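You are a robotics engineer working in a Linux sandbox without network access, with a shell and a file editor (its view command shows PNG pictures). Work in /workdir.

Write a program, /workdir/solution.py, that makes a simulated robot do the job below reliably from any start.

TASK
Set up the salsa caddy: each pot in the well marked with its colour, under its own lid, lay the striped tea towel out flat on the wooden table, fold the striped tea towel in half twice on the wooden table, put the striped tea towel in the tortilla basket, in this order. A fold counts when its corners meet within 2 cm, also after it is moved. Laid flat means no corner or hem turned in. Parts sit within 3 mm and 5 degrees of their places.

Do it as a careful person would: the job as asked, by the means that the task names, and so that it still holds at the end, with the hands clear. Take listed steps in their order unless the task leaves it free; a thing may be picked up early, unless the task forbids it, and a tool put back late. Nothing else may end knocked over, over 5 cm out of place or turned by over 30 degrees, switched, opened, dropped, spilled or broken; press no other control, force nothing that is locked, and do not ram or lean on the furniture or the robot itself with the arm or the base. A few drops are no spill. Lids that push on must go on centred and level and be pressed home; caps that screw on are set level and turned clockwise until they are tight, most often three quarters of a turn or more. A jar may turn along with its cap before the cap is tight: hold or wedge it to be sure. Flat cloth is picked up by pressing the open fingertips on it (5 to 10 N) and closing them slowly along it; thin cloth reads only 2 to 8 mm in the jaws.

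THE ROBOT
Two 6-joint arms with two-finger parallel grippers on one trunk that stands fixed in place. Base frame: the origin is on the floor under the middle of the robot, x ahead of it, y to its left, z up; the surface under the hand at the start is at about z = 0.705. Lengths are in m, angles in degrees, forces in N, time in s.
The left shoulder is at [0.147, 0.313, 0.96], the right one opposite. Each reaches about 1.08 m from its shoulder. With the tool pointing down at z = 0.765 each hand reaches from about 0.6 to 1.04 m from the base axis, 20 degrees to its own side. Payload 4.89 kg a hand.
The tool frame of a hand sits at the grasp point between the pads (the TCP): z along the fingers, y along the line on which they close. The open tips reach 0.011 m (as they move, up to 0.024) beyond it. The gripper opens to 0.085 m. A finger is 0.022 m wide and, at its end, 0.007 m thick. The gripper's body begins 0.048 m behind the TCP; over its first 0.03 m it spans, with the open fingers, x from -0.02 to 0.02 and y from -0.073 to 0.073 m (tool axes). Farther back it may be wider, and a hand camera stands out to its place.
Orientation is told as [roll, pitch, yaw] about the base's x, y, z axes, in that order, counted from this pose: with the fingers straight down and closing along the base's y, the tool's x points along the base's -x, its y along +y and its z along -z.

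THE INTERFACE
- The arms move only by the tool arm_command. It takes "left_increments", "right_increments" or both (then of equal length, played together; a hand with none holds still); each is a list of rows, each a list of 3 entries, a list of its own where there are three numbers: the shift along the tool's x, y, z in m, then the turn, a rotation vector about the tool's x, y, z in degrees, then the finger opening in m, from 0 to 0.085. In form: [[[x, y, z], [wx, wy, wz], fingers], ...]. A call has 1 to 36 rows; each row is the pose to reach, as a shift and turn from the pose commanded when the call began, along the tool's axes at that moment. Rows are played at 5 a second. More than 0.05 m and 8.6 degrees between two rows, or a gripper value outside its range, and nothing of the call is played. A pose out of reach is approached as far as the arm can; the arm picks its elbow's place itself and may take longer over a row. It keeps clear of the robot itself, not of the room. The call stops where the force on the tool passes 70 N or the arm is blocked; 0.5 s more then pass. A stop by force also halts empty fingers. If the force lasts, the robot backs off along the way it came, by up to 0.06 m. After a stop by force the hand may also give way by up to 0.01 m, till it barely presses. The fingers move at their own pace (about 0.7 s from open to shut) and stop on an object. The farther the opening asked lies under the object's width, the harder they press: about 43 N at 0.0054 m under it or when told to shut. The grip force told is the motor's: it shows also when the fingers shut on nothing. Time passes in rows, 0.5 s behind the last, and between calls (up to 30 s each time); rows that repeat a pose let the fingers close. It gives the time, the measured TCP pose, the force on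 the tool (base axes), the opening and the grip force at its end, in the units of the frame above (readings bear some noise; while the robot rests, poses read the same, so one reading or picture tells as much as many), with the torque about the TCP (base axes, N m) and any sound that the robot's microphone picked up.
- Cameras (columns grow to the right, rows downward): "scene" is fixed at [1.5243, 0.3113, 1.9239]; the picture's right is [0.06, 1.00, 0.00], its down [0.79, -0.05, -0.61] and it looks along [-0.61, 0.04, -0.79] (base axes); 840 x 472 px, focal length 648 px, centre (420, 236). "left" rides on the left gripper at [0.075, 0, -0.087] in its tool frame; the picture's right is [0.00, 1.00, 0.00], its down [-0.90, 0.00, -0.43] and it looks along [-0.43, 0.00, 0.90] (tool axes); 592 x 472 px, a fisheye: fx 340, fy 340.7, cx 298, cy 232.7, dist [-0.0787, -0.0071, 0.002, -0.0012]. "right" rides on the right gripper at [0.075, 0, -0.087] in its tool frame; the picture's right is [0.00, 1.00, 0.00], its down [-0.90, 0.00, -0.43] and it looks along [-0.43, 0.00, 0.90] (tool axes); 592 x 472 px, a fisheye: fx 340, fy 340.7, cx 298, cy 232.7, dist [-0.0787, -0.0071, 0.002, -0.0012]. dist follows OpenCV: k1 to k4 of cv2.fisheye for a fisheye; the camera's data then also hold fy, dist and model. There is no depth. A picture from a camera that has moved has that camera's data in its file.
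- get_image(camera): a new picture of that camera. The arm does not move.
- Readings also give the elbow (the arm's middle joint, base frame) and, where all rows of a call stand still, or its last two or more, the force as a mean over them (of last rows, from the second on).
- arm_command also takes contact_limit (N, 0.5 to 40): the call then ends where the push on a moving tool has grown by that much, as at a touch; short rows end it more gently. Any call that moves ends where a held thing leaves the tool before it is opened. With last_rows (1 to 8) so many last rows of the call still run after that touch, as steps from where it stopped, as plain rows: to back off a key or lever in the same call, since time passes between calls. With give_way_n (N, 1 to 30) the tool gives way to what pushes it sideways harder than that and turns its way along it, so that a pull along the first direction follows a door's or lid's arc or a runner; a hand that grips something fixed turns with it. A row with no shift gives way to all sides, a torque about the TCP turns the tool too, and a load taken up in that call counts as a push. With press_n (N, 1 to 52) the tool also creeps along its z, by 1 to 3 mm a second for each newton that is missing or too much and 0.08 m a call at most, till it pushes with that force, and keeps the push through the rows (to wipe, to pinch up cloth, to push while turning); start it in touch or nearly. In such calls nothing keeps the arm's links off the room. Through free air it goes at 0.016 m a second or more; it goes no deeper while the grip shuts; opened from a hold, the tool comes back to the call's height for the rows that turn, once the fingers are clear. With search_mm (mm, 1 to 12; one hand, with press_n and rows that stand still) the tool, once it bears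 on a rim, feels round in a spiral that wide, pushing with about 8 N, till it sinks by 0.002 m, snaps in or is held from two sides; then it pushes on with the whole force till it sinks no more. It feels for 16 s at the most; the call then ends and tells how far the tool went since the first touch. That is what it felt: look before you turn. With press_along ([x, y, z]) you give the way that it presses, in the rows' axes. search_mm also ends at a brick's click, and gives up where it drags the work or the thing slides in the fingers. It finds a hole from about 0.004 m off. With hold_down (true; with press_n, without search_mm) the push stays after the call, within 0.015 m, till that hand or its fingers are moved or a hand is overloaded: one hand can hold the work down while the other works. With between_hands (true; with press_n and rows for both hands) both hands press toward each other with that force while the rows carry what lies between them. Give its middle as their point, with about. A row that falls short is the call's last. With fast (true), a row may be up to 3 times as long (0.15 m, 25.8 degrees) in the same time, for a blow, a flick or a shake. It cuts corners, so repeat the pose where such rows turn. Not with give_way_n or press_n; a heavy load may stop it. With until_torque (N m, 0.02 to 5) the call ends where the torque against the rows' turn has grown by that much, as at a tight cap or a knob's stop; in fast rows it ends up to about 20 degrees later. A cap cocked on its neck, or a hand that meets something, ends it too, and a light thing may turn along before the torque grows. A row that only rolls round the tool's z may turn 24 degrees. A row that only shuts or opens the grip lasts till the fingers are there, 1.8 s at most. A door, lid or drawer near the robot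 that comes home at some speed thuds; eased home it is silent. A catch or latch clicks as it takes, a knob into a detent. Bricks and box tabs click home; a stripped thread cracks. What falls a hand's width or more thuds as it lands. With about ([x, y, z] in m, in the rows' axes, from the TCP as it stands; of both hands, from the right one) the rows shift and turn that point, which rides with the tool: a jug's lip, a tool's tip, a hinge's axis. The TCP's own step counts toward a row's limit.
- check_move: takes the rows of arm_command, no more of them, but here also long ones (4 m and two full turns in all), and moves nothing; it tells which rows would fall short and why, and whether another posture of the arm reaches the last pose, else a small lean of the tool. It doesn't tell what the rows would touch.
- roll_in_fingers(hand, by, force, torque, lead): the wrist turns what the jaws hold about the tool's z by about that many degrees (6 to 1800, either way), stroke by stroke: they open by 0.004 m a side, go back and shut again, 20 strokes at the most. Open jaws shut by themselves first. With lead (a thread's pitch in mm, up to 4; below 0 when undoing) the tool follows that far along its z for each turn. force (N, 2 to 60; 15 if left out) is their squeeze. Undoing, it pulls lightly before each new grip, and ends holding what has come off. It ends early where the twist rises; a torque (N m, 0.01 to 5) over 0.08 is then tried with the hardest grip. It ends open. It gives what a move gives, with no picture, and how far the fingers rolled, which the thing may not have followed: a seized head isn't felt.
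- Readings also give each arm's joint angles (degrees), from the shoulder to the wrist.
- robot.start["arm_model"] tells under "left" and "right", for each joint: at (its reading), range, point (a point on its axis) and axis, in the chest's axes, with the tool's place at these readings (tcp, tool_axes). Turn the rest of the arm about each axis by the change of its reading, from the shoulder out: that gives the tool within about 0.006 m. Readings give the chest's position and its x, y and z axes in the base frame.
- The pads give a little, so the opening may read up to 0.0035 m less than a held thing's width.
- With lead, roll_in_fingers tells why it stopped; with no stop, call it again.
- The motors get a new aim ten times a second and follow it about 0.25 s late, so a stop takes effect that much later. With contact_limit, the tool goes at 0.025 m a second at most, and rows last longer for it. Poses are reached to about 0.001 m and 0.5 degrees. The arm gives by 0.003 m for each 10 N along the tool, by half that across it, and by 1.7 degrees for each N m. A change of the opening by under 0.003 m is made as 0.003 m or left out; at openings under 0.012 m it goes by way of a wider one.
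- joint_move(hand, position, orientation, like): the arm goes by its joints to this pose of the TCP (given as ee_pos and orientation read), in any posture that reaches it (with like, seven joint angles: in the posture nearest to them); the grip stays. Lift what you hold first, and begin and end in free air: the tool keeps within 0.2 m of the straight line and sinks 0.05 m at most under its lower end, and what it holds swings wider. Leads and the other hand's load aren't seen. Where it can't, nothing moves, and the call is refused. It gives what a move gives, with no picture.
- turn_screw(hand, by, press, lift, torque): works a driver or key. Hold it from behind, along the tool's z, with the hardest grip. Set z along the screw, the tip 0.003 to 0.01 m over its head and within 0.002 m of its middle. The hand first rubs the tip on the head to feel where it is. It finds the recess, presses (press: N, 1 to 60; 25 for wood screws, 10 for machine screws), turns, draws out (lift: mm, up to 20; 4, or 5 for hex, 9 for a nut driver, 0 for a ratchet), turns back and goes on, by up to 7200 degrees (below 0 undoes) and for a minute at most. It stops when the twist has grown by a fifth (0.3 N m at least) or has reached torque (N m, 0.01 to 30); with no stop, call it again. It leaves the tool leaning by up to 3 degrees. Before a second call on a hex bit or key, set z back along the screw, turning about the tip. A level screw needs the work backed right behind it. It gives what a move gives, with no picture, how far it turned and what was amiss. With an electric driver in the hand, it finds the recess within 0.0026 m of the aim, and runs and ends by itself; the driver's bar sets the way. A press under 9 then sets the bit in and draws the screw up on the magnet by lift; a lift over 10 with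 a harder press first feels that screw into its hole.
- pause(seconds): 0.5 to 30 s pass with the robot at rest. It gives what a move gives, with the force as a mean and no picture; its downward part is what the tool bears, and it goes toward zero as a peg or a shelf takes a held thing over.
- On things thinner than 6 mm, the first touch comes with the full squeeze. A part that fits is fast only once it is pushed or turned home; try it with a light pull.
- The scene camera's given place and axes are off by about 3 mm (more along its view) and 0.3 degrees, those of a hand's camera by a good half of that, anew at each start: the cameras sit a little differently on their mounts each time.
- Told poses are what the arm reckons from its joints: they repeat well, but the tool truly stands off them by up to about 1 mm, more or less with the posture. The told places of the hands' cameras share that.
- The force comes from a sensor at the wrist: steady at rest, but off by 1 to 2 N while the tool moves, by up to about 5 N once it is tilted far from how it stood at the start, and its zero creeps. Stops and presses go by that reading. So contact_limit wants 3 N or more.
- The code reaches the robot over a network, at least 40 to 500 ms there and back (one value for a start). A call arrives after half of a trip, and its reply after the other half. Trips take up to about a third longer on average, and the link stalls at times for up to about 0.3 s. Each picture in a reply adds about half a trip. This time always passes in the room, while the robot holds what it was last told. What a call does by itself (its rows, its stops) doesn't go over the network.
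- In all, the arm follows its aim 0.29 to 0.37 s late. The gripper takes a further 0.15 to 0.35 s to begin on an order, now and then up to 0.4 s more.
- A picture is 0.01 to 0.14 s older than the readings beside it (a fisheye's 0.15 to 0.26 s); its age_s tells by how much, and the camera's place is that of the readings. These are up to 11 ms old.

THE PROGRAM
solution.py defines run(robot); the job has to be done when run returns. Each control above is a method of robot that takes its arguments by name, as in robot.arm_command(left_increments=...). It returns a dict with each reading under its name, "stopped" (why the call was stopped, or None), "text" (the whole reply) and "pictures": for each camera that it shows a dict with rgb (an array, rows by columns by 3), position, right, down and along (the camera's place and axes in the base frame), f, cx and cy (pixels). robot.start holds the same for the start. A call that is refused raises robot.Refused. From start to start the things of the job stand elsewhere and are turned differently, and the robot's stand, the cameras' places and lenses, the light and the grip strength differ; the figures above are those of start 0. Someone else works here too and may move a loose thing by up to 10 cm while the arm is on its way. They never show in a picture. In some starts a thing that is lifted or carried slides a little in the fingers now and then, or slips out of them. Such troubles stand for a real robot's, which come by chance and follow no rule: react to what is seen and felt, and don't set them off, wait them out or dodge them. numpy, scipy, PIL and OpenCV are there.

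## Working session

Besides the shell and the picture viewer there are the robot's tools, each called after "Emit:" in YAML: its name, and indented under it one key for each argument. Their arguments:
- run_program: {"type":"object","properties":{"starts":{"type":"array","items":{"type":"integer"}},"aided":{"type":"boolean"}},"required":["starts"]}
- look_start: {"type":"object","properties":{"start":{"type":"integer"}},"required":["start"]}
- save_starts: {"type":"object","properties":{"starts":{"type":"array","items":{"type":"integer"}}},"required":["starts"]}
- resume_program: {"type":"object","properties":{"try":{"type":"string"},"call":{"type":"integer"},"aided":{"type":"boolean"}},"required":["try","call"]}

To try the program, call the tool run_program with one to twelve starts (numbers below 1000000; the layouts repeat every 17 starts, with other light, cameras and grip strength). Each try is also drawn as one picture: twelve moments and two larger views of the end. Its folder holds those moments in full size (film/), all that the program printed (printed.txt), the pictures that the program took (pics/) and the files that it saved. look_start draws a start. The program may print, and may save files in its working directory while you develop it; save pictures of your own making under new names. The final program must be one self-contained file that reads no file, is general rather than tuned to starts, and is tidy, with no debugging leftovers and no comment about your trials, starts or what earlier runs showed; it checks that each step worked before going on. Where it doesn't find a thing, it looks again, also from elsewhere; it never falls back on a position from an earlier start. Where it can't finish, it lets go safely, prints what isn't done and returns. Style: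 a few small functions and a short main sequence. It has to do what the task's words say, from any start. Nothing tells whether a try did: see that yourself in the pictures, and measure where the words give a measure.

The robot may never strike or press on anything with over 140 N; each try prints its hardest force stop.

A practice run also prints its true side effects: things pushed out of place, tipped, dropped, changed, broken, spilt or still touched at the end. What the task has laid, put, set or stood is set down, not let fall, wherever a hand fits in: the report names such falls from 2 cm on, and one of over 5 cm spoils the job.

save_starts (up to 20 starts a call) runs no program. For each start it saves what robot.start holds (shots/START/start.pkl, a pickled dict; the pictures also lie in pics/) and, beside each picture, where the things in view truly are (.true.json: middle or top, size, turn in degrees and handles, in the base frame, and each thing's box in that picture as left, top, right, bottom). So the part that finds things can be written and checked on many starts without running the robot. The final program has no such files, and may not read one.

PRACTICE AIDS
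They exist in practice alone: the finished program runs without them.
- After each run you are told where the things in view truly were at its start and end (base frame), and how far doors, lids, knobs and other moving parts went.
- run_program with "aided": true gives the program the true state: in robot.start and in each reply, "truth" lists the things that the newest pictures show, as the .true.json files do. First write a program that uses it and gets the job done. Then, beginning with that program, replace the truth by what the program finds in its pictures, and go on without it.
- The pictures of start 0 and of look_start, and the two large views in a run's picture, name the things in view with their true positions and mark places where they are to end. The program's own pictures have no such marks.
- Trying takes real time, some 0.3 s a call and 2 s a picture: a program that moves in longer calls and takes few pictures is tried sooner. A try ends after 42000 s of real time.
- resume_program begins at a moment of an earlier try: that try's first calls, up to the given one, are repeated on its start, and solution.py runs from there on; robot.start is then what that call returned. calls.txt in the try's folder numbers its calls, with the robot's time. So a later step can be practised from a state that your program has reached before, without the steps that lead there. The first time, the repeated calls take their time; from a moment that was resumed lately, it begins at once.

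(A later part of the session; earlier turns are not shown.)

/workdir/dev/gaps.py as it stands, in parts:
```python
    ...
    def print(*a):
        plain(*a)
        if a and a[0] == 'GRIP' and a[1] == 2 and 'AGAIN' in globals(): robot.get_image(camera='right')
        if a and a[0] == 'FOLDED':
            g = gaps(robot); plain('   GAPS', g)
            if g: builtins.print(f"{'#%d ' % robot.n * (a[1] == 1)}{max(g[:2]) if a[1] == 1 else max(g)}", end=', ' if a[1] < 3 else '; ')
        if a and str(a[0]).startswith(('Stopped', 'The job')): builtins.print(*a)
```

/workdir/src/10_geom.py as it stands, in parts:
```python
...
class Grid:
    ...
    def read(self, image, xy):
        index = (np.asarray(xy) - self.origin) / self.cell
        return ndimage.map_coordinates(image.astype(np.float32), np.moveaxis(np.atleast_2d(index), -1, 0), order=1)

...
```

```bash
cd /workdir; cat src/10_geom.py src/20_arms.py src/50_see_towel.py
```

```text
"""Set up the salsa caddy, then spread, fold and stow the striped tea towel."""
from collections import Counter, namedtuple
from copy import copy
from itertools import permutations, product

import cv2
import numpy as np
from scipy import ndimage
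from scipy.optimize import least_squares
from scipy.spatial.transform import Rotation

SIDE = {'left': 1, 'right': -1}
UP = np.array([0.0, 0.0, 1.0])
WOOD = np.array([1.32, 1.0, 0.745])


class GiveUp(Exception):
    """A step cannot be finished."""


# ---------------------------------------------------------------- geometry

def unit(v):
    return np.asarray(v, float) / (np.linalg.norm(v) + 1e-12)


def heading(v):
    return float(np.degrees(np.arctan2(v[1], v[0])))


def ray(angle):
    return np.array([np.cos(np.radians(angle)), np.sin(np.radians(angle))])


def wrap(angle, period=360.0, middle=0.0):
    return (angle - middle + period / 2) % period - period / 2 + middle


def at(xy, z):
    return np.array([xy[0], xy[1], z], float)


def turn(rotation_vector):
    return Rotation.from_rotvec(rotation_vector, degrees=True).as_matrix()


def chain(second, first):
    """One turn after another, all as rotation vectors."""
    return Rotation.from_matrix(turn(second) @ turn(first)).as_rotvec(degrees=True)


def lean_between(a, b):
    """The shortest turn from one direction to another, as a rotation vector."""
    return unit(np.cross(a, b)) * np.degrees(np.arctan2(np.linalg.norm(np.cross(a, b)), np.dot(a, b)))


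def tool(yaw=0.0, roll=0.0, pitch=0.0):
    """Tool axes for an orientation as the robot tells it."""
    return Rotation.from_euler('xyz', [roll, pitch, yaw], degrees=True).as_matrix() @ np.diag([-1.0, 1.0, -1.0])


def project(picture, points):
    """Pixels (column, row) of points of the base frame."""
    axes = np.array([picture['right'], picture['down'], picture['along']], float)
    local = (np.asarray(points, float) - picture['position']) @ axes.T
    across = np.hypot(local[..., 0], local[..., 1]) + 1e-9
    angle = np.minimum(np.arctan2(across, local[..., 2]), 1.35)
    if picture.get('model') == 'fisheye':
        radius = angle * np.polyval([*picture['dist'][::-1], 1.0], angle ** 2)
    else:
        radius = np.tan(angle)
    return np.stack([picture['cx'] + picture['f'] * radius * local[..., 0] / across,
                     picture['cy'] + picture.get('fy', picture['f']) * radius * local[..., 1] / across], -1)


def onto_level(picture, points, z):
    """Where the lines of sight through some points meet the level z."""
    eye = np.array(picture['position'], float)
    return eye[:2] + (points[..., :2] - eye[:2]) * ((z - eye[2]) / (points[..., 2:] - eye[2]))


def unhidden(picture, pixels):
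    """Which pixels show the room rather than the camera's rim or the open fingers."""
    u, v = pixels[..., 0], pixels[..., 1]
    rows, columns = picture['rgb'].shape[:2]
    inside = (u > 1) & (v > 1) & (u < columns - 2) & (v < rows - 2)
    if picture.get('model') != 'fisheye':
        return inside
    u, v = np.abs(u - picture['cx']), v - picture['cy']
    return inside & (np.hypot(u, v) < 292) & ((v < 34) | ((u < 88) & (v < 170)) | (v < 34 + 0.9 * (u - 160)) & (v < 95))


def colour_gains(picture):
    """The gains for red, green and blue that give the wood in a picture its usual hue."""
    r, g, b = picture['rgb'].reshape(-1, 3).T + 1.0
    wood = (r > np.maximum(110, 1.25 * b)) & (g < 250)
    if np.sum(wood & (r < 250)) < 2000:
        return np.ones(3)
    return WOOD / [np.median((r / g)[wood & (r < 250)]), 1, np.median((b / g)[wood])]


def balanced(picture, gains):
    """The picture without its colour cast; overexposed red is restored from green and blue as it would be on wood."""
    r, g, b = np.moveaxis(picture['rgb'] * gains, -1, 0)
    restored = np.minimum(g + np.clip(1.25 * (g - b), 0, 0.32 * g), 255)
    return dict(picture, rgb=np.float32(np.dstack([np.maximum(r, restored * (picture['rgb'][..., 0] > 250)), g, b]).clip(0, 255)))


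def sample(picture, points):
    """Colours that a picture shows at a sheet of points, and where it shows any."""
    pixels = project(picture, points).astype(np.float32)
    colours = cv2.remap(picture['rgb'], pixels[..., 0], pixels[..., 1], cv2.INTER_LINEAR)
    return colours.astype(np.float32) + 1, unhidden(picture, pixels)


class Grid:
    """A level raster: rows run along x, columns along y."""

    def __init__(self, x, y, cell):
        self.cell, self.origin = cell, np.array([x[0], y[0]])
        self.xy = np.stack(np.meshgrid(np.arange(*x, cell), np.arange(*y, cell), indexing='ij'), -1)

    @classmethod
    def around(cls, xy, half, cell):
        return cls((xy[0] - half, xy[0] + half), (xy[1] - half, xy[1] + half), cell)

    def points(self, z):
        return np.dstack([self.xy, np.full(self.xy.shape[:2], z)])

    def read(self, image, xy):
        index = (np.asarray(xy) - self.origin) / self.cell
        return ndimage.map_coordinates(image.astype(np.float32), np.moveaxis(np.atleast_2d(index), -1, 0), order=1)

    def blur(self, image, sigma):
        return ndimage.gaussian_filter(image.astype(np.float32), sigma / self.cell)

    def depth(self, mask):
        """The distance to the mask's border, negative outside it."""
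        inside, outside = (cv2.distanceTransform(np.pad(m, 1, constant_values=edge).astype(np.uint8), cv2.DIST_L2, 5)
                           for m, edge in ((mask, False), (~mask, True)))
        return (np.where(inside > 0, inside - 0.5, 0.5 - outside))[1:-1, 1:-1] * self.cell

    def border(self, mask):
        """Points along the mask's outer borders."""
        contours, _ = cv2.findContours(mask.astype(np.uint8), cv2.RETR_EXTERNAL, cv2.CHAIN_APPROX_NONE)
        return self.origin + np.vstack([c[:, 0, ::-1] for c in contours] + [np.zeros((0, 2))]) * self.cell

    def morph(self, mask, operation, diameter):
        size = int(round(diameter / self.cell)) | 1
        kernel = cv2.getStructuringElement(cv2.MORPH_ELLIPSE, (size, size))
        padded = np.pad(mask.astype(np.uint8), size)
        return cv2.morphologyEx(padded, operation, kernel)[size:-size, size:-size] > 0


def parts(mask):
    labels, count = ndimage.label(mask)
    return [labels == k for k in range(1, count + 1)]


def biggest(mask, weight=None):
    """The connected part of a mask that has the most weight."""
    labels, count = ndimage.label(mask)
    if not count:
        return mask
    return labels == 1 + np.argmax(ndimage.sum(mask if weight is None else weight, labels, range(1, count + 1)))


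# ---------------------------------------------------------------- the arms

OPEN = 0.085
To = namedtuple('To', 'position yaw opening lean', defaults=(None, None, None, None))
To.__doc__ = """A waypoint. What is None stays as it is; without a lean the hand leans just enough to reach."""


def lean_to_reach(hand, position):
    """The least outward lean (a rotation vector) that brings a position within the arm's reach."""
    outward = position[:2] - (0.06, 0.42 * SIDE[hand])
    radius = np.sqrt(max(outward @ outward - 0.134 ** 2, 0))
    for angle in range(0, 61):
        cos, sin = ray(angle)
        if np.hypot(radius - 0.242 * sin - 0.1 * cos, position[2] + 0.242 * cos - 0.1 * sin - 0.96) < 0.8:
            break
    return angle * at(ray(heading(outward) - 90), 0)


class Arms:
    """Plays waypoints on one arm or both and keeps the latest readings."""

    def __init__(self, robot):
        self.robot, self.now = robot, dict(robot.start)
        self.aim = {hand: self.measured(hand, min(self.opening(hand), OPEN)) for hand in SIDE}
        self.gains = {hand: colour_gains(robot.start['pictures'][hand]) for hand in SIDE}

    def position(self, hand):
        return np.array(self.now[hand + '_ee_pos'], float)

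    def force(self, hand):
        return np.array(self.now[hand + '_ft_force'], float)

    def moment(self, hand):
        return np.array(self.now[hand + '_moment'], float)

    def opening(self, hand):
        return self.now[hand + '_opening']

    def axes(self, hand):
        roll, pitch, yaw = self.now[hand + '_orientation']
        return tool(yaw, roll, pitch)

    def measured(self, hand, opening):
        """The pose that the arm must be aiming at, from where it stands and how hard it pushes."""
        axes = self.axes(hand)
        lean = lean_between(-UP, axes[:, 2])
        push = max(0.0, -self.force(hand) @ axes[:, 2])
        position = self.position(hand) + axes[:, 2] * 0.0003 * push * (push > 2.5)
        return To(position, heading(turn(-lean) @ -axes[:, 0]), opening, lean)

    def rows(self, ways, step):
        """The same number of poses for each hand, so that the hands pass their waypoints together."""
        rows, last = {hand: [] for hand in ways}, {hand: self.aim[hand] for hand in ways}
        for index in range(max(map(len, ways.values()))):
            goals, count = {}, 1
            for hand, way in ways.items():
                goal, old = way[index] if index < len(way) else To(), last[hand]
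                if goal.position is not None and goal.lean is None:
                    goal = goal._replace(lean=lean_to_reach(hand, np.asarray(goal.position)))
                goals[hand] = goal = To(*(o if g is None else np.asarray(g, float) for o, g in zip(old, goal)))
                angle = np.hypot(goal.yaw - old.yaw, np.linalg.norm(goal.lean - old.lean))
                count = max(count, int(np.ceil(max(np.linalg.norm(goal.position - old.position) / step, angle / 8))))
            for hand, goal in goals.items():
                rows[hand] += [To(*(o + (g - o) * k / count for o, g in zip(last[hand], goal)))
                               for k in range(1, count + 1)]
            last = goals
        return rows

    def increments(self, hand, poses):
        start = self.aim[hand]
        back = (turn(start.lean) @ tool(start.yaw)).T
        return [[(back @ (pose.position - start.position)).tolist(),
                 Rotation.from_matrix(back @ turn(pose.lean) @ tool(pose.yaw)).as_rotvec(degrees=True).tolist(),
                 float(np.clip(pose.opening, 0, OPEN))] for pose in poses]

    def move(self, ways, step=0.045, **options):
        """Play {hand: waypoints}; tells why the move stopped early, if it did."""
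        rows = self.rows(ways, step)
        for first in range(0, max(map(len, rows.values())), 36):
            part = {hand: poses[first:first + 36] for hand, poses in rows.items()}
            reply = self.robot.arm_command(**{hand + '_increments': self.increments(hand, poses)
                                              for hand, poses in part.items()}, **options)
            self.now.update(reply)
            stopped = reply['stopped']
            for hand, poses in part.items():
                found = self.measured(hand, poses[-1].opening)
                astray = np.linalg.norm(found.position - poses[-1].position)
                self.aim[hand] = found if astray > 0.0025 or reply['stopped'] or 'press_n' in options else poses[-1]
                if astray > 0.02 and not options:
                    stopped = stopped or 'fell short'
            if stopped:
                return stopped
        return None

    def toward(self, hand, position):
        """The waypoint that shifts the hand without turning it."""
        return To(position, lean=self.aim[hand].lean)

    def above(self, hand, rise):
        return self.toward(hand, self.aim[hand].position + rise * UP)

    def picture(self, hand):
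        return balanced(self.robot.get_image(camera=hand)['pictures'][hand], self.gains[hand])


# ---------------------------------------------------------------- seeing the towel and its surroundings

LONG, WIDE = 0.434, 0.311
BASKET, BASKET_RIM = np.array([0.214, 0.278]), TABLE + 0.036
Box = namedtuple('Box', 'middle angle size')       # a level rectangle; size is along the angle and across it
Tip = namedtuple('Tip', 'point inward along across flaw bulk')
Tip.__doc__ = """A tip of the outline with its ways into the cloth. The flaw is under 1 for a flat corner of the towel;
the bulk is the share of its surroundings that the cloth covers."""
Hem = namedtuple('Hem', 'right left side')         # side is 1 if the cloth lies toward the robot


def warmth(rgb):
    """About 0 for white, 0.5 to 1 for wood, more for the stripes."""
    return ndimage.gaussian_filter(np.log(rgb[..., 0] / rgb[..., 2]), 0.6)


def corners_of(box):
    return box.middle + (np.array([(-1, -1), (1, -1), (1, 1), (-1, 1)]) * box.size / 2) @ [ray(box.angle), ray(box.angle + 90)]


def find_table_edge(picture):
    """The x at which the bright, warm table top begins."""
    x, y, _ = picture['position']
    grid = Grid((x - 0.135, x + 0.05), (y - 0.2, y + 0.2), 0.001)
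    rgb, seen = sample(picture, grid.points(TABLE))
    wood = warmth(rgb) + np.log(rgb[..., 0])
    steps = np.median((wood[6:] - wood[:-6]) * seen[:-6], 1)
    return grid.xy[3 + steps.argmax(), 0, 0] if steps.max() > 0.25 else None


def find_basket(picture, near):
    """The basket's opening, which is yellower than all around it, or None."""
    grid, best = Grid.around((0, 0), 0.3, 0.003), (0.05, None)
    inner, outer = (tuple(np.rint(size[::-1] / grid.cell).astype(int) | 1) for size in (BASKET, BASKET + 0.06))
    for angle in np.arange(-36, 37, 1.5):
        xy = near + grid.xy @ np.array([ray(angle), ray(angle + 90)])
        rgb, seen = sample(picture, np.dstack([xy, np.full(xy.shape[:2], BASKET_RIM)]))
        yellow = np.log(rgb[..., 1] ** 2 / rgb[..., 0] / rgb[..., 2])
        yellow = np.clip(yellow - np.median(yellow[seen]), -0.05, 0.25) * seen
        score = 2.5 * (cv2.blur(yellow, inner) - cv2.blur(yellow, outer))
        if score.max() > best[0]:
            best = score.max(), Box(xy[np.unravel_index(score.argmax(), score.shape)], angle, BASKET)
    return best[1]


class Cloth:
    """The towel's white bands in one steep picture, with the stripes between them."""

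    def __init__(self, picture, grid, z=TABLE + 0.002):
        self.rgb, self.seen = sample(picture, grid.points(z))
        self.grid, self.warm = grid, warmth(self.rgb)
        self.white = self.white_bands(self.rgb, self.seen)
        body = ndimage.binary_fill_holes(grid.morph(self.white, cv2.MORPH_CLOSE, 0.022))
        self.cover(body & grid.morph(biggest(grid.morph(body, cv2.MORPH_OPEN, 0.016)), cv2.MORPH_DILATE, 0.014), self.white)
        rows, columns = np.gradient(grid.blur(self.warm, 0.002))
        self.grain = -(rows + 1j * columns) ** 2 * (self.depth > 0.004)      # twice the stripes' direction
        self.lay = np.arctan2(grid.blur(self.grain.imag, 0.01), grid.blur(self.grain.real, 0.01))
        self.white_depth = grid.depth(self.white & self.mask)

    def cover(self, mask, sharp):
        """Take a mask as the cloth; its rim counts where it is sharp."""
        self.mask, self.points, self.depth = mask, self.grid.xy[mask], self.grid.depth(mask)
        self.area, self.rim = len(self.points) * self.grid.cell ** 2, mask & sharp & (self.depth < self.grid.cell)

    def whole(self):
        """The cloth with a stripe that runs along its rim; the stripes farther in teach how it differs from the ground."""
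        grid, colour, whole = self.grid, np.log(self.rgb), copy(self)
        stripes = colour[(self.white_depth < -0.003) & (self.depth > 0.004)]
        ground = colour[self.seen & (np.abs(self.depth + 0.022) < 0.008)]
        if min(len(stripes), len(ground)) > 50:
            contrast = stripes.mean(0) - ground.mean(0)
            weights = np.linalg.solve(np.cov(stripes.T) + np.cov(ground.T) + 1e-4 * np.eye(3), contrast)
            hem = ((colour - ground.mean(0)) @ weights > 0.6 * contrast @ weights) & (self.depth > -0.016)
            whole.cover(biggest(grid.morph(grid.morph(self.mask | hem, cv2.MORPH_CLOSE, 0.006), cv2.MORPH_OPEN, 0.006)), True)
        return whole

    def white_bands(self, rgb, seen):
        """Grow the surely white up to sharp edges; glare fades softly into the wood and so stays out."""
        grid, blue = self.grid, rgb[..., 2]
        ground = ndimage.grey_closing(self.warm, size=2 * [int(0.07 / grid.cell)])
        sure = seen & (ground - self.warm > 0.5) & (blue > 1.25 * np.median(blue[seen]))
        sure &= biggest(grid.morph(grid.morph(sure, cv2.MORPH_CLOSE, 0.022), cv2.MORPH_OPEN, 0.02))
        if not sure.any():
            return sure
        excess, dim = self.warm - np.median(self.warm[sure]), blue / np.median(blue[sure])
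        beside_edge = grid.morph(ndimage.gaussian_gradient_magnitude(self.warm, 1) > 0.07, cv2.MORPH_DILATE, 0.012)
        seeds = np.where(sure & beside_edge & (np.abs(excess) < 0.07), 1, 2 * (~seen | (np.abs(excess - 0.1) > 0.32) | (dim < 0.45)))
        image = np.uint8(np.clip(np.dstack([60 + 200 * excess, 100 * dim, 0 * dim]), 0, 255))
        labels = cv2.watershed(np.pad(image, ((1, 1), (1, 1), (0, 0))), np.pad(seeds.astype(np.int32), 1))[1:-1, 1:-1]
        return (labels == 1) | (labels < 0) & (excess < 0.35)

    def inside(self, xy):
        return self.grid.read(self.depth, xy)

    def tips(self):
        hull = cv2.approxPolyDP(cv2.convexHull(np.float32(1000 * self.points)), 6, True)[:, 0].astype(float) / 1000
        return [self.tip_at(point) for point in hull]

    def tip_at(self, point):
        """One of the towel's corners has two straight edges that meet squarely, one of them along the stripes."""
        distance = np.linalg.norm(self.grid.xy - point, axis=-1)
        inward, bulk = unit(self.grid.xy[self.mask & (distance < 0.05)].mean(0) - point), self.mask[distance < 0.05].mean()
        grain = self.grain[distance < 0.08].sum()
        rim = self.grid.xy[self.rim & (distance > 0.02) & (distance < 0.08)]
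        edges = [rim[side * (rim - point) @ ray(heading(inward) + 90) > 0] for side in (1, -1)]
        if min(map(len, edges)) < 10:
            return Tip(point, inward, inward, inward, 9.0, bulk)
        ways, normals = np.array([np.linalg.svd(edge - edge.mean(0))[2] for edge in edges]).swapaxes(0, 1)
        apex = np.linalg.lstsq(normals, [edge.mean(0) @ normal for edge, normal in zip(edges, normals)], rcond=None)[0]
        along, across = sorted((way * np.sign(way @ inward) for way in ways), key=lambda way: abs(wrap(2 * heading(way) - np.degrees(np.angle(grain)))))
        flaw = max(np.linalg.norm(self.points - apex, axis=1).min() / 0.008, abs(along @ across) / 0.25,
                   max(np.std(edge @ normal) for edge, normal in zip(edges, normals)) / 0.0027,
                   abs(wrap(2 * heading(along) - np.degrees(np.angle(grain)))) / 25)
        return Tip(apex if flaw < 2 else point, inward, along, across, flaw, bulk)

    def pinch_spot(self, point, angles, margin):
        """The place nearest to a point where both fingertips rest on cloth, and the line along which they close."""
        spots = Grid.around(point, 0.09, 0.002).xy.reshape(-1, 2)
        best = (np.inf, None, None)
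        for angle in angles:
            tips = np.array(list(product((-0.0235, 0, 0.0235), (-0.008, 0.008)))) @ [ray(angle), ray(angle + 90)]
            cost = np.linalg.norm(spots - point, axis=1) + 5 * np.maximum(margin - self.inside(spots[:, None] + tips).min(1), 0)
            best = min(best, (cost.min(), spots[cost.argmin()], angle), key=lambda choice: choice[0])
        return best[1:]

    def stripes(self, xy, reach=0.04):
        """The heading of the stripes about a point."""
        return np.degrees(np.angle(self.grain[np.linalg.norm(self.grid.xy - xy, axis=-1) < reach].sum())) / 2

    def parallel(self, angle):
        """1 where the stripes run at this heading, -1 where they run across it."""
        return np.cos(self.lay - np.radians(2 * angle))

    def long_bands(self):
        """The middle lines, from right to left, of the white bands that show for nearly the towel's length."""
        across, along = np.moveaxis(Grid((-0.24, 0.24), (-0.3, 0.3), 0.003).xy[..., None], 2, 0)
        runs, bands = [], []
        for angle, bend in product(range(30, 151, 3), (-0.5, 0, 0.5)):
            xy = self.points.mean(0) + along * ray(angle) + (across + bend * along ** 2) * ray(angle + 90)
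            inside = self.grid.read(np.minimum(1000 * self.white_depth - 1.5, self.parallel(angle) - 0.3), xy) > 0
            labels, _ = ndimage.label(inside, [[0, 0, 0], [1, 1, 1], [0, 0, 0]])
            runs += [xy[run][0] for run in ndimage.find_objects(labels) if run[1].stop - run[1].start > 112]
        for run in sorted(runs, key=len, reverse=True):
            if all(np.linalg.norm(band - run[len(run) // 2], axis=1).min() > 0.025 for band in bands):
                shifts = np.outer(np.linspace(-0.016, 0.016, 17), ray(heading(run[-1] - run[0]) + 90))
                middle = shifts[self.grid.read(self.white_depth, run[:, None] + shifts).argmax(1)]
                bands.append(run + ndimage.median_filter(middle, (21, 1)))
        return bands

    def long_hems(self):
        """Where to pinch the long hems that lie on top, the best first: in their outermost white band, near its ends."""
        hems, tips = [], self.tips()
        for band in self.long_bands():
            angle = heading(band[-1] - band[0])
            across, neighbour = ray(angle + 90), (self.parallel(angle) > 0.6) & (self.white_depth > 0.009)
            beside = [self.grid.read(neighbour, band + np.array([0.04, 0.05])[:, None, None] * side * across).max(0).mean() for side in (1, -1)]
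            if min(beside) > 0.3 or max(beside) < 0.45:
                continue
            side, spots, merit = np.sign(beside[0] - beside[1]), [], 0.003 * len(band)
            for end, inward in ((band[0], ray(angle)), (band[-1], -ray(angle))):
                spot = end + 0.03 * inward - 0.014 * side * across
                tip = min(tips, key=lambda tip: np.linalg.norm(tip.point - end))
                if np.linalg.norm(tip.point - end) < 0.06:
                    spot += inward * min((tip.point - end) @ inward, 0)
                    merit += 0.03 * (2 - min(tip.flaw, 2))
                spots.append(self.pinch_spot(spot, [angle], 0.004)[0])
            hems.append((merit, Hem(*spots, side)))
        return [hem for _, hem in sorted(hems, key=lambda pair: -pair[0])]

    def box(self):
        """The least rectangle around the outline, its first size more along x."""
        middle, size, angle = cv2.minAreaRect(np.float32(1000 * self.points))
        return Box(np.array(middle) / 1000, wrap(angle, 90), np.array(size)[::1 if abs(wrap(angle, 180)) < 45 else -1] / 1000)

    def corners(self):
        """The tips nearest to the corners of the box."""
        return [self.tip_at(self.points[np.linalg.norm(self.points - xy, axis=1).argmin()]) for xy in corners_of(self.box())]

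    def unevenness(self):
        """Under 1 if the towel lies flat: it has its full size, and no corner or hem is turned in."""
        corners = self.corners()
        a, b, c, d = (corner.point for corner in corners)
        sides = np.linalg.norm([b - a, c - d, d - a, c - b], axis=1)
        return max(*(corner.flaw / 1.15 for corner in corners), *np.abs(sides - (WIDE, WIDE, LONG, LONG)) / 0.014,
                   (1 - self.area / WIDE / LONG) / 0.035)

    def measures(self, size):
        """Whether the outline is a well filled rectangle of about this size."""
        found = self.box().size if self.area else np.zeros(2)
        return np.abs(found - size - 0.004).max() < 0.02 and self.area > 0.9 * found.prod()

    def dog_ears(self):
        """The corners of the box that a towel which otherwise lies flat leaves bare."""
        if not self.measures(np.array([WIDE, LONG])):
            return []
        return [xy for xy, tip in zip(corners_of(self.box()), self.corners())
                if tip.flaw > 1.15 and 0.007 < np.linalg.norm(self.points - xy, axis=1).min() < 0.04]

    def halving_line(self, insets=(0, 0)):
        """Two points, near its ends, of the line that runs away from the robot and halves the cloth."""
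        axes = np.array([ray(self.box().angle), ray(self.box().angle + 90)])
        along, across = axes @ self.points.T
        core = along[np.abs(across - across.mean()) < 0.025]
        ends = np.percentile(core, 0.5) + insets[0], np.percentile(core, 99.5) - insets[1]
        return np.array([(end, (np.max(section) + np.min(section)) / 2) for end in ends
                         for section in [across[np.abs(along - end) < 0.022]]]) @ axes

    def onto_stripe_edge(self, point):
        """The nearest place on the edge of a stripe."""
        angle, offsets = self.stripes(point), np.linspace(-0.008, 0.008, 33)
        across = point + offsets[:, None] * ray(angle + 90)
        steepness = self.grid.read(np.abs(self.grain), across[:, None] + np.linspace(-0.01, 0.01, 7)[:, None] * ray(angle)).mean(1)
        return across[np.argmax(steepness * (1 - (offsets / 0.01) ** 2))]
```

```bash
cd /workdir; cat dev/log.py dev/cfg.py dev/gaps.py dev/full.py x.sh dev/x.py; for s in 62 63 64 65 66 67 68 69 70 71 72 73; do echo == $s; grep -E "GRIP|FOLDED|GAPS" runs/049_start$s/log.txt | cut -c1-110; done
```

```text
import builtins, os, time
START = int(os.getcwd().split('start')[-1].split('_')[0]) if 'start' in os.getcwd().split('/')[-1] else -1
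def print(*a):
    with open('log.txt', 'a') as f: builtins.print(*a, file=f)
def r3(v, n=3): return np.round(np.asarray(v, float), n).tolist()
LIMIT = 3600
class TimeUp(Exception): pass
class Logged:
    def __init__(s, r): s.r = r; s.start = r.start; s.Refused = r.Refused; s.truth = {}; s.n = 0; s.last = None; s.t0 = time.time(); s.keep(r.start)
    def keep(s, r):
        if 'truth' in r: s.truth = r['truth']
    def things(s, n): return [t for t in s.truth if t['name'] == n]
    def tell(s):
        for t in s.things('striped tea towel'):
            line = f"   TOWEL {t['own_corners']} open {t['lies_open']} top {t['top_z']}".replace(', ', ',')
            if line != s.last: print(line); s.last = line
    def __getattr__(s, name):
        def call(**k):
            if time.time() - s.t0 > LIMIT: raise TimeUp
            r = getattr(s.r, name)(**k); s.n += 1; s.keep(r)
            if name == 'get_image':
                print(f"#{s.n} PIC {k['camera']}")
                if 'truth' in r:
                    import json; json.dump(r['truth'], open(f'truth{s.n:03d}.json', 'w'))
            else:
                for h in SIDE:
                    if h + '_increments' in k or name != 'arm_command':
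                        o = {a: b for a, b in k.items() if 'incr' not in a}
                        print(f"#{s.n} t={r['t']:.0f}/{time.time()-s.t0:.0f} {h[0]} {r[h+'_ee_pos']} o={r[h+'_orientation']} F={r[h+'_ft_force']} w={r[h+'_opening']} g={r[h+'_grasp_force']} {o or ''} {(r['stopped'] or '')[:150]}".replace(', ', ','))
            s.text = r.get('text'); s.tell()
            return r
        return call

LIMIT = 6000
TOWEL_ONLY = lambda s: True
AGAIN = True

def towel_truth(robot): return (robot.things('striped tea towel') or [None])[0]
def gaps(robot):
    t = towel_truth(robot)
    if not t: return None
    c = np.array(t['own_corners']); d = lambda i, j: round(1000 * np.linalg.norm(c[i] - c[j]))
    return [d(0, 1), d(2, 3), d(0, 3), d(1, 2), d(0, 2), d(1, 3)]
def report(robot):
    global print
    plain = print
    def print(*a):
        plain(*a)
        if a and a[0] == 'GRIP' and a[1] == 2 and 'AGAIN' in globals(): robot.get_image(camera='right')
        if a and a[0] == 'FOLDED':
            g = gaps(robot); plain('   GAPS', g)
            if g: builtins.print(f"{'#%d ' % robot.n * (a[1] == 1)}{max(g[:2]) if a[1] == 1 else max(g)}", end=', ' if a[1] < 3 else '; ')
        if a and str(a[0]).startswith(('Stopped', 'The job')): builtins.print(*a)

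# dev wrapper: logs every call, reports truth at the checks; TOWEL_ONLY starts skip the pots; AGAIN repeats the towel
_run = run
def run(robot):
    robot = Logged(robot); report(robot)
    if TOWEL_ONLY(START): Salsa.set_up = Salsa.survey
    if AGAIN:
        once = Towel.put_away
        def put_away(self):
            while True:
                once(self); print('ACCEPTED'); builtins.print('ok', end=' ')
                if time.time() - robot.t0 > LIMIT - 1500: return
                self.fetch(self.look_in_basket())
        Towel.put_away = put_away
    try: _run(robot)
    except TimeUp: builtins.print('TIME UP at', robot.n)
#!/bin/bash
# x.sh eNN "dict args"
echo "P = dict($2)" > dev/par.py; python3 build.py dev/log.py dev/x.py dev/gaps.py dev/par.py dev/$1.py

# helpers for resumed experiments
colour_gains = lambda picture: np.ones(3)
def begin(robot):
    robot.start.setdefault('pictures', {}); [robot.start['pictures'].setdefault(h, None) for h in SIDE]
    robot = Logged(robot); arms = Arms(robot)
    if not robot.things('wooden table') or not robot.things('striped tea towel'): robot.get_image(camera='left')
    tx, ty, _ = (robot.things('wooden table') or [{'top': (.686, -.136, 0)}])[0]['top']
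    t = Towel(arms, Caddy({'red': np.array([tx - .346 + .14, ty + .256 + .33])}, ray(0)))
    for b in robot.things('tortilla basket'):
        if 'top' in b: t.basket = Box(np.array(b['top'][:2]), b['yaw'] + 90, BASKET)
    return robot, arms, t
def own(robot): return np.array(robot.things('striped tea towel')[0]['own_corners'])
def say(robot, arms, what):
    c = own(robot); V = lambda i, j: np.round(1000 * (c[i] - c[j])).astype(int).tolist(); D = lambda i, j: round(1000 * np.linalg.norm(c[i] - c[j]))
    pairs = [(i, j) for i in range(4) for j in range(i) if D(i, j) < 130]
    builtins.print(f'#{robot.n}', what, 'w', arms.opening('left'), arms.opening('right'), 'z', np.round(1000 * c[:, 2] - 705).astype(int).tolist(), ' '.join(f'{i}{j}:{V(i, j)}'.replace(' ', '') for i, j in pairs))
def pair(middle, angle, half, z=None, lean=0):
    return {hand: To((lambda xy: xy if z is None else at(xy, z))(np.add(middle, side * half * ray(angle))), angle, None, side * lean * at(ray(angle + 90), 0)) for hand, side in SIDE.items()}
def ways(*pairs): return {hand: [p[hand] for p in pairs] for hand in SIDE}
def land(robot, t, middle, angle, half, length, x, lean=0, push=0.035):
    arms, high = t.arms, TOUCH + length + 0.035
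    t.carry(ways(pair(middle, angle, half, high, lean)), 0.025); say(robot, arms, 'hang')
    back = (max(t.edge - 0.05, 0.3), t.y)
    t.carry(ways(*[pair(middle + (back - middle) * k / 4, angle + (90 - angle) * k / 4, half, high, lean) for k in range(1, 5)], pair(back, 90, half, TOUCH + 0.07, lean)), 0.025); say(robot, arms, 'beyond')
    t.carry(ways(pair((t.edge + 0.03, t.y), 90, half, TOUCH + 0.03, lean), pair((t.edge + x - 0.025, t.y), 90, half, TOUCH + 0.025, lean), pair((t.edge + x, t.y), 90, half, TOUCH + 0.008, lean)), 0.02); say(robot, arms, 'drawn')
    arms.move({hand: [To(opening=0.02)] for hand in SIDE})
    arms.move(ways(pair((t.edge + x + push, t.y), 90, half, TOUCH + 0.008, lean)), step=0.012)
    t.rise(); say(robot, arms, 'released')
def nip(robot, t, hand, xy, yaw, force, opening, rows=1, lean=None, until=0.012):
    arms = t.arms; M = lambda *w, **k: arms.move({hand: list(w)}, **k)
    M(*[To(at(xy, TOUCH + r), yaw, opening, lean) for r in (0.08, 0.02)])
    M(arms.above(hand, -0.03), step=0.005, contact_limit=4)
    M(*[To()] * (2 + int(force > 12) * 4), press_n=force); z = arms.position(hand)[2]; f = arms.force(hand)[2]
    M(*[To(opening=o) for o in np.linspace(opening, until, rows + 1)[1:]], press_n=force); w = arms.opening(hand); f2 = arms.force(hand)[2]
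    M(arms.above(hand, 0.003 + 0.0003 * max(force - 8, 0))._replace(opening=0))
    M(arms.above(hand, 0.04), step=0.015)
    say(robot, arms, f'F{force} o{opening} rows{rows} z{z} f{f},{f2} w{w}')
def unnip(t, hand, opening):
    arms = t.arms; M = lambda *w, **k: arms.move({hand: list(w)}, **k)
    M(arms.above(hand, -0.04), step=0.015); M(To(), To(opening=opening), To(), press_n=3); M(arms.above(hand, 0.06))
def tilted(middle, half, rise, lean, tilt, opening=None):
    return {h: w._replace(opening=opening, lean=Rotation.from_matrix(turn([0, tilt, 0]) @ turn(w.lean)).as_rotvec(degrees=True)) for h, w in pair(middle, 90, half, TOUCH + rise, lean).items()}
def draw(robot, t, half, x, lean, tilt=35, y=None):
    arms = t.arms; y = t.y if y is None else y
    t.carry(ways(tilted((t.edge + 0.03, t.y), half, 0.03, lean, 0), tilted((t.edge + x - 0.025, y), half, 0.025, lean, tilt), tilted((t.edge + x, y), half, 0.009, lean, tilt)), 0.02); say(robot, arms, 'drawn')
    arms.move({hand: [To(opening=0.018)] for hand in SIDE}); say(robot, arms, 'opened')
    arms.move(ways(tilted((t.edge + x + 0.04, y), half, 0.035, lean, tilt)), step=0.015)
    t.rise(); say(robot, arms, f"released top {robot.things('striped tea towel')[0]['top_z']}")
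== 62
GRIP 1 0.0027 0.0023
FOLDED 1 [0.22, 0.326] 0.98
   GAPS [5, 7, 314, 316, 321, 309]
GRIP 2 0.003 0.0042
FOLDED 2 [0.184, 0.234] 0.93
   GAPS [25, 9, 28, 21, 35, 22]
GRIP 1 0.0027 0.0027
FOLDED 1 [0.222, 0.319] 0.98
   GAPS [9, 5, 316, 315, 320, 311]
GRIP 2 0.0034 0.0046
FOLDED 2 [0.162, 0.222] 0.97
   GAPS [11, 7, 3, 14, 9, 13]
FOLDED 3 [0.162, 0.22] 0.98 [0.021, -0.003]
   GAPS [6, 6, 1, 10, 7, 6]
== 63
== 64
GRIP 1 0.0023 0.0028
FOLDED 1 [0.222, 0.321] 0.96
   GAPS [13, 9, 317, 312, 321, 308]
GRIP 2 0.0023 0.0039
FOLDED 2 [0.23, 0.306] 0.91
   GAPS [14, 17, 318, 294, 304, 308]
GRIP 2 0.0044 0.0039
FOLDED 2 [0.173, 0.233] 0.91
   GAPS [18, 27, 5, 16, 30, 18]
FOLDED 3 [0.166, 0.226] 0.91 [0.018, 0.001]
   GAPS [18, 30, 5, 19, 33, 18]
GRIP 1 0.0032 0.0023
FOLDED 1 [0.224, 0.33] 0.95
   GAPS [18, 26, 305, 316, 330, 291]
GRIP 2 0.0023 0.0032
FOLDED 2 [0.223, 0.319] 0.94
   GAPS [17, 29, 290, 306, 318, 278]
GRIP 2 0.0032 0.0087
FOLDED 2 [0.222, 0.316] 0.92
   GAPS [7, 40, 276, 311, 315, 272]
GRIP 2 0.0037 0.0048
FOLDED 2 [0.19, 0.229] 0.87
   GAPS [10, 41, 9, 40, 47, 12]
== 65
GRIP 1 0.0027 0.0027
FOLDED 1 [0.22, 0.318] 0.98
   GAPS [2, 2, 316, 317, 316, 317]
GRIP 2 0.0019 0.0034
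FOLDED 2 [0.222, 0.304] 0.96
   GAPS [2, 19, 309, 293, 292, 310]
GRIP 2 0.0049 0.0034
FOLDED 2 [0.18, 0.236] 0.9
   GAPS [14, 56, 38, 33, 19, 26]
GRIP 1 0.0027 0.0027
FOLDED 1 [0.221, 0.319] 0.98
   GAPS [2, 2, 316, 316, 315, 317]
GRIP 2 0.0023 0.0106
FOLDED 2 [0.223, 0.312] 0.95
   GAPS [18, 7, 292, 313, 298, 307]
GRIP 2 0.0027 0.0099
FOLDED 2 [0.223, 0.308] 0.93
   GAPS [46, 4, 267, 308, 270, 305]
GRIP 2 0.0061 0.0046
FOLDED 2 [0.181, 0.253] 0.87
   GAPS [47, 3, 51, 19, 54, 18]
== 66
GRIP 1 0.0027 0.0027
FOLDED 1 [0.221, 0.318] 0.97
   GAPS [8, 8, 317, 316, 323, 310]
GRIP 2 0.0023 0.0015
FOLDED 2 [0.224, 0.3] 0.94
   GAPS [8, 18, 307, 288, 295, 300]
GRIP 2 0.0034 0.011
FOLDED 2 [0.222, 0.294] 0.96
   GAPS [7, 12, 298, 284, 290, 292]
== 67
GRIP 1 0.0029 0.0029
FOLDED 1 [0.22, 0.318] 0.98
   GAPS [3, 7, 312, 315, 314, 313]
GRIP 2 0.0029 0.0035
FOLDED 2 [0.225, 0.256] 0.74
   GAPS [125, 167, 35, 14, 137, 154]
== 68
GRIP 1 0.0028 0.0028
FOLDED 1 [0.221, 0.319] 0.98
   GAPS [3, 4, 315, 317, 315, 317]
GRIP 2 0.0044 0.0044
FOLDED 2 [0.163, 0.226] 0.97
   GAPS [7, 4, 8, 11, 10, 8]
FOLDED 3 [0.161, 0.222] 0.98 [0.024, 0.001]
   GAPS [6, 3, 6, 10, 8, 8]
GRIP 1 0.0032 0.0044
FOLDED 1 [0.223, 0.328] 0.95
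   GAPS [21, 22, 315, 315, 331, 300]
GRIP 2 0.0036 0.0036
FOLDED 2 [0.18, 0.221] 0.94
   GAPS [25, 17, 48, 21, 33, 33]
GRIP 1 0.0032 0.0028
== 69
GRIP 1 0.0026 0.0026
FOLDED 1 [0.22, 0.32] 0.98
   GAPS [5, 3, 317, 317, 318, 316]
GRIP 2 0.0036 0.0033
FOLDED 2 [0.16, 0.23] 0.94
   GAPS [19, 3, 25, 7, 24, 9]
FOLDED 3 [0.161, 0.224] 0.95 [0.022, 0.003]
   GAPS [13, 5, 21, 7, 19, 9]
== 70
GRIP 1 0.0029 0.0029
FOLDED 1 [0.222, 0.318] 0.98
   GAPS [2, 3, 314, 317, 316, 315]
GRIP 2 0.0032 0.0036
FOLDED 2 [0.227, 0.267] 0.78
   GAPS [156, 181, 31, 8, 157, 179]
GRIP 1 0.0029 0.0029
FOLDED 1 [0.221, 0.319] 0.97
   GAPS [3, 4, 313, 318, 316, 315]
GRIP 2 0.0032 0.004
FOLDED 2 [0.165, 0.222] 0.97
   GAPS [5, 12, 11, 8, 7, 15]
FOLDED 3 [0.161, 0.218] 0.98 [0.025, 0.0]
   GAPS [4, 12, 10, 5, 4, 12]
== 71
GRIP 1 0.0029 0.0029
FOLDED 1 [0.222, 0.318] 0.99
   GAPS [5, 4, 314, 315, 314, 315]
GRIP 2 0.0024 0.0033
FOLDED 2 [0.222, 0.264] 0.79
   GAPS [113, 177, 65, 7, 113, 177]
GRIP 1 0.0029 0.0029
FOLDED 1 [0.222, 0.322] 0.97
   GAPS [6, 6, 314, 315, 320, 309]
GRIP 2 0.0024 0.0044
FOLDED 2 [0.231, 0.256] 0.78
   GAPS [150, 230, 11, 81, 222, 159]
GRIP 1 0.0029 0.0029
FOLDED 1 [0.222, 0.32] 0.97
   GAPS [6, 7, 312, 317, 319, 310]
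GRIP 2 0.0024 0.0088
FOLDED 2 [0.225, 0.308] 0.95
   GAPS [8, 14, 310, 296, 300, 306]
GRIP 2 0.002 0.004
FOLDED 2 [0.226, 0.304] 0.92
   GAPS [7, 21, 312, 294, 298, 309]
== 72
GRIP 1 0.0028 0.0032
FOLDED 1 [0.222, 0.323] 0.97
   GAPS [3, 6, 315, 317, 319, 313]
GRIP 2 0.0023 0.0048
FOLDED 2 [0.229, 0.312] 0.9
   GAPS [5, 10, 314, 302, 306, 310]
== 73
GRIP 1 0.0028 0.0024
FOLDED 1 [0.224, 0.323] 0.97
   GAPS [6, 7, 317, 317, 323, 311]
GRIP 2 0.0024 0.0048
FOLDED 2 [0.222, 0.274] 0.8
   GAPS [161, 202, 38, 10, 167, 197]
GRIP 1 0.0028 0.0024
FOLDED 1 [0.223, 0.324] 0.97
   GAPS [1, 5, 316, 316, 316, 316]
GRIP 2 0.0028 0.0036
FOLDED 2 [0.21, 0.233] 0.81
   GAPS [100, 105, 42, 102, 122, 122]
GRIP 1 0.0028 0.0028
FOLDED 1 [0.223, 0.327] 0.96
   GAPS [9, 17, 307, 315, 323, 299]
GRIP 2 0.004 0.0036
FOLDED 2 [0.171, 0.224] 0.96
   GAPS [10, 5, 21, 11, 19, 13]
FOLDED 3 [0.166, 0.22] 0.97 [0.027, -0.005]
   GAPS [15, 4, 16, 7, 14, 7]
```

```bash
cd /workdir
cat > t28.py <<'E'
import re,glob,numpy as np,ast
for f in sorted(glob.glob('runs/049_start*/log.txt')):
    last=None;n=0
    for l in open(f):
        if l.startswith('#'): n=l.split()[0]
        if 'TOWEL' in l: last=np.array(ast.literal_eval(l.split('TOWEL ')[1].split(' open')[0])); top=l.split('top')[1].strip()
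        if l.startswith('FOLDED 1'):
            out=[]
            for i,j in((0,1),(2,3)):
                a,b=last[i],last[j]
                if a[2]<b[2]: a,b=b,a
                out.append((np.round(1000*(a-b)).astype(int).tolist(), round(1000*b[2]-705), round(b[1],3)))
            print(f[10:17],n,'top-bottom',out,top)
E
python3 t28.py; cat dev/e36.py dev/e38.py; cat zz.py zs.py
```

```text
tart62/ #65 top-bottom [([0, 5, 1], 7, np.float64(0.332)), ([-1, -7, 1], 1, np.float64(0.023))] 0.722
tart62/ #201 top-bottom [([-1, 5, 8], 1, np.float64(0.012)), ([0, 4, 3], 1, np.float64(0.328))] 0.716
tart64/ #92 top-bottom [([2, 9, 9], 3, np.float64(0.014)), ([3, 4, 7], 2, np.float64(0.331))] 0.717
tart64/ #248 top-bottom [([-12, 13, 4], 4, np.float64(-0.005)), ([-8, 25, 2], 3, np.float64(0.299))] 0.719
tart65/ #87 top-bottom [([-1, -1, 2], 2, np.float64(0.067)), ([0, 0, 2], 3, np.float64(0.383))] 0.715
tart65/ #248 top-bottom [([-2, -1, 1], 1, np.float64(0.378)), ([-1, -1, 2], 1, np.float64(0.062))] 0.715
tart66/ #129 top-bottom [([-1, -7, 4], 5, np.float64(0.377)), ([-5, -6, 1], 1, np.float64(0.06))] 0.715
tart67/ #228 top-bottom [([-2, -1, 2], 1, np.float64(-0.034)), ([2, 2, 6], 1, np.float64(0.278))] 0.716
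tart68/ #98 top-bottom [([-2, -2, 1], 1, np.float64(0.113)), ([1, 0, 4], 1, np.float64(0.428))] 0.713
tart68/ #262 top-bottom [([3, -16, 13], 2, np.float64(0.422)), ([16, -15, 0], 1, np.float64(0.107))] 0.721
tart69/ #126 top-bottom [([-2, -1, 4], 1, np.float64(-0.03)), ([0, -1, 3], 1, np.float64(0.287))] 0.716
tart70/ #140 top-bottom [([-1, -1, 2], 1, np.float64(0.066)), ([-1, 2, 2], 1, np.float64(0.38))] 0.714
tart70/ #227 top-bottom [([1, -2, 2], 1, np.float64(0.381)), ([1, 3, 2], 1, np.float64(0.063))] 0.715
tart71/ #73 top-bottom [([-4, -1, 2], 3, np.float64(0.014)), ([3, 0, 2], 1, np.float64(0.328))] 0.715
tart71/ #174 top-bottom [([-1, 5, 3], 1, np.float64(0.323)), ([0, 6, 2], 1, np.float64(0.008))] 0.715
tart71/ #272 top-bottom [([-1, -2, 6], 1, np.float64(0.328)), ([-1, -7, 1], 1, np.float64(0.016))] 0.719
tart72/ #143 top-bottom [([-2, 2, 1], 2, np.float64(0.012)), ([1, 4, 5], 1, np.float64(0.327))] 0.717
tart73/ #73 top-bottom [([-1, 6, 1], 1, np.float64(-0.041)), ([0, 6, 3], 1, np.float64(0.276))] 0.716
tart73/ #146 top-bottom [([1, 0, 1], 1, np.float64(0.277)), ([-5, 0, 2], 1, np.float64(-0.039))] 0.715
tart73/ #298 top-bottom [([-3, -8, 1], 1, np.float64(0.283)), ([-4, -16, 1], 13, np.float64(-0.024))] 0.72
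def run(robot):
    robot, arms, t = begin(robot)
    cloth = Cloth(arms.picture('left'), t.room()).whole(); near, far = cloth.halving_line(); way = unit(far - near); angle = heading(way); side = at(ray(angle + 90), 0)
    near, far = near + P['inset'] * way + (0, 0.003 + P['dy']), far - P.get('spine', 0.014) * way + (0, 0.003 + P['dy'])
    O = {'right': P['opening'], 'left': P.get('far', P['opening'])}; middle, half = (near + far) / 2, np.linalg.norm(far - near) / 2
    B = lambda f, **k: arms.move({h: f(h) for h in SIDE}, **k); lean = P.get('lean', 20); force = P.get('force', 6)
    arms.move({h: [w._replace(opening=O[h]) for w in ws] for h, ws in ways(pair(middle, angle, half, TOUCH + 0.1, lean), pair(middle, angle, half, TOUCH + 0.012, lean)).items()})
    B(lambda h: [arms.above(h, -0.02)], step=0.005, contact_limit=4)
    B(lambda h: [To(), To()], press_n=force)
    B(lambda h: [To(opening=o) for o in np.linspace(O[h], P.get('until', 0.012), P.get('rows', 1) + 1)[1:]], press_n=force); w = arms.opening('left'), arms.opening('right'); arms.picture('right')
    B(lambda h: [arms.above(h, 0.003)._replace(opening=0)]); say(robot, arms, f'{P} gathered {w}'); arms.picture('right')
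    arms.move(ways(pair(middle, angle, half, TOUCH + 0.17, lean)), step=0.025); say(robot, arms, 'hang'); arms.picture('right')
def run(robot):
    robot, arms, t = begin(robot); report(robot)
    cloth = t.fold_and_check(Cloth(arms.picture('left'), t.room()).whole(), FOLDS[1], PACKET); say(robot, arms, f'{r3(cloth.box().size)}')
    t.view(corners_of(cloth.box())[0] + (0.03, 0), TABLE + 0.1)
    t.basket = t.find_basket(); t.stow(cloth); cloth = t.look_in_basket().whole(); say(robot, arms, f'{r3(cloth.box().size)} {t.basket}')
    t.view(corners_of(cloth.box())[0] + (0.03, 0), TABLE + 0.12); builtins.print(t.find_basket())
import glob,cv2,numpy as np,sys
ims=[]
for r in sys.argv[1:]:
    for f in [f for f in sorted(glob.glob(f'runs/{r}_start*/pics/*right.png')) if '/000_' not in f]:
        im=np.ascontiguousarray(cv2.resize(cv2.imread(f)[190:315,196:396],None,fx=1.7,fy=1.7,interpolation=cv2.INTER_CUBIC)[::-1,::-1]); cv2.putText(im,r+' '+f[-13:-10],(2,12),0,.4,(255,0,0)); ims.append(im)
n=min(len(ims),4); ims+=[0*ims[0]]*(-len(ims)%n)
cv2.imwrite('viz/b.png',np.vstack([np.hstack(ims[i:i+n]) for i in range(0,len(ims),n)]))
import glob,cv2,numpy as np,sys
ims=[]
for r in sys.argv[1:]:
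    for f in [f for f in sorted(glob.glob(f'runs/{r}_start*/pics/*right.png')) if '/000_' not in f]:
        im=np.ascontiguousarray(cv2.resize(cv2.imread(f)[230:420,190:400],None,fx=1.7,fy=1.7,interpolation=cv2.INTER_CUBIC)[::-1,::-1]); cv2.putText(im,r+' '+f[-13:-10],(2,12),0,.4,(255,0,0)); ims.append(im)
n=min(len(ims),4); ims+=[0*ims[0]]*(-len(ims)%n)
cv2.imwrite('viz/b.png',np.vstack([np.hstack(ims[i:i+n]) for i in range(0,len(ims),n)]))
```

```bash
cd /workdir; python3 zz.py 049; cat runs/036_start39/calls.txt | tail -30 | cut -c1-150; grep -n TOWEL runs/046_start39/log.txt | head -3
```

```text
52 101.2 s arm_command
53 107.0 s arm_command
54 108.8 s arm_command
55 111.6 s arm_command
56 112.8 s arm_command
57 115.6 s arm_command
58 116.5 s arm_command
59 116.7 s get_image
60 120.3 s arm_command
61 123.1 s arm_command
62 124.3 s arm_command
63 126.3 s arm_command
64 127.8 s arm_command
65 129.2 s arm_command
66 137.0 s arm_command
67 141.2 s arm_command
68 142.8 s arm_command
69 144.2 s arm_command
70 145.4 s arm_command
71 148.6 s arm_command
72 148.8 s get_image
73 150.5 s arm_command
74 150.7 s get_image
75 154.3 s arm_command
76 157.1 s arm_command
77 158.3 s arm_command
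78 159.9 s arm_command
79 161.7 s arm_command
80 163.1 s arm_command
81 169.5 s arm_command
2:   TOWEL [[0.385,-0.037,0.706],[0.383,-0.033,0.708],[0.387,0.281,0.708],[0.39,0.278,0.706]] open 0.49 top 0.716
11:   TOWEL [[0.389,-0.019,0.706],[0.387,-0.015,0.708],[0.383,0.263,0.708],[0.386,0.261,0.706]] open 0.45 top 0.733
14:   TOWEL [[0.392,-0.021,0.706],[0.391,-0.018,0.708],[0.381,0.26,0.708],[0.384,0.258,0.706]] open 0.43 top 0.734
```

View /workdir/viz/b.png

```text
read_image /workdir/viz/b.png failed: ret.returncode=1, ret.stderr=b'convert: the picture is 1360x4452 pixels; each side may be at most 4096\n'
```

```bash
cd /workdir; cat > t29.py <<'E'
import re,glob,numpy as np,cv2
ims=[]
for f in sorted(glob.glob('runs/049_start*/log.txt')):
    L=open(f).read().split('\n'); d=f[:-8]
    for i,l in enumerate(L):
        if l.startswith('GRIP 2'):
            n=int(next(x for x in L[i:] if 'PIC right' in x).split()[0][1:])
            g=next((x for x in L[i:] if 'GAPS' in x),'[0]')
            p=sorted(glob.glob(d+f'/pics/*right.png'))
            k=[x for x in L[:i] if 'PIC' in x]
            q=[x for x in p if int(x[-13:-10])==len(k)+1]
            if not q: print('none',f,n,len(k)); continue
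            im=np.ascontiguousarray(cv2.resize(cv2.imread(q[0])[190:315,216:376],None,fx=1.5,fy=1.5,interpolation=cv2.INTER_CUBIC)[::-1,::-1])
            cv2.putText(im,f[14:16]+' '+l[7:]+' '+str(max(eval(g.split('GAPS')[-1]) or [0])),(2,12),0,.42,(255,0,0)); ims.append(im)
n=6; ims+=[0*ims[0]]*(-len(ims)%n)
cv2.imwrite('viz/b.png',np.vstack([np.hstack(ims[i:i+n]) for i in range(0,len(ims),n)]))
E
python3 t29.py
```

```text
none runs/049_start62/log.txt 71 10
none runs/049_start62/log.txt 207 26
none runs/049_start64/log.txt 98 13
none runs/049_start64/log.txt 110 16
none runs/049_start64/log.txt 254 34
none runs/049_start64/log.txt 266 37
none runs/049_start64/log.txt 278 40
none runs/049_start65/log.txt 93 12
none runs/049_start65/log.txt 105 15
none runs/049_start65/log.txt 254 30
none runs/049_start65/log.txt 266 33
none runs/049_start65/log.txt 278 36
none runs/049_start66/log.txt 135 15
none runs/049_start66/log.txt 147 18
none runs/049_start67/log.txt 234 23
none runs/049_start68/log.txt 104 13
none runs/049_start68/log.txt 268 31
none runs/049_start69/log.txt 132 16
none runs/049_start70/log.txt 146 16
none runs/049_start70/log.txt 233 26
none runs/049_start71/log.txt 79 11
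none runs/049_start71/log.txt 180 22
none runs/049_start71/log.txt 278 33
none runs/049_start71/log.txt 290 36
none runs/049_start72/log.txt 149 16
none runs/049_start73/log.txt 79 11
none runs/049_start73/log.txt 152 20
none runs/049_start73/log.txt 304 36Traceback (most recent call last):
  File "/workdir/t29.py", line 15, in <module>
    n=6; ims+=[0*ims[0]]*(-len(ims)%n)
                 ~~~^^^
IndexError: list index out of range
```

View /workdir/viz/b.png

```text
read_image /workdir/viz/b.png failed: ret.returncode=1, ret.stderr=b'convert: the picture is 1360x4452 pixels; each side may be at most 4096\n'
```

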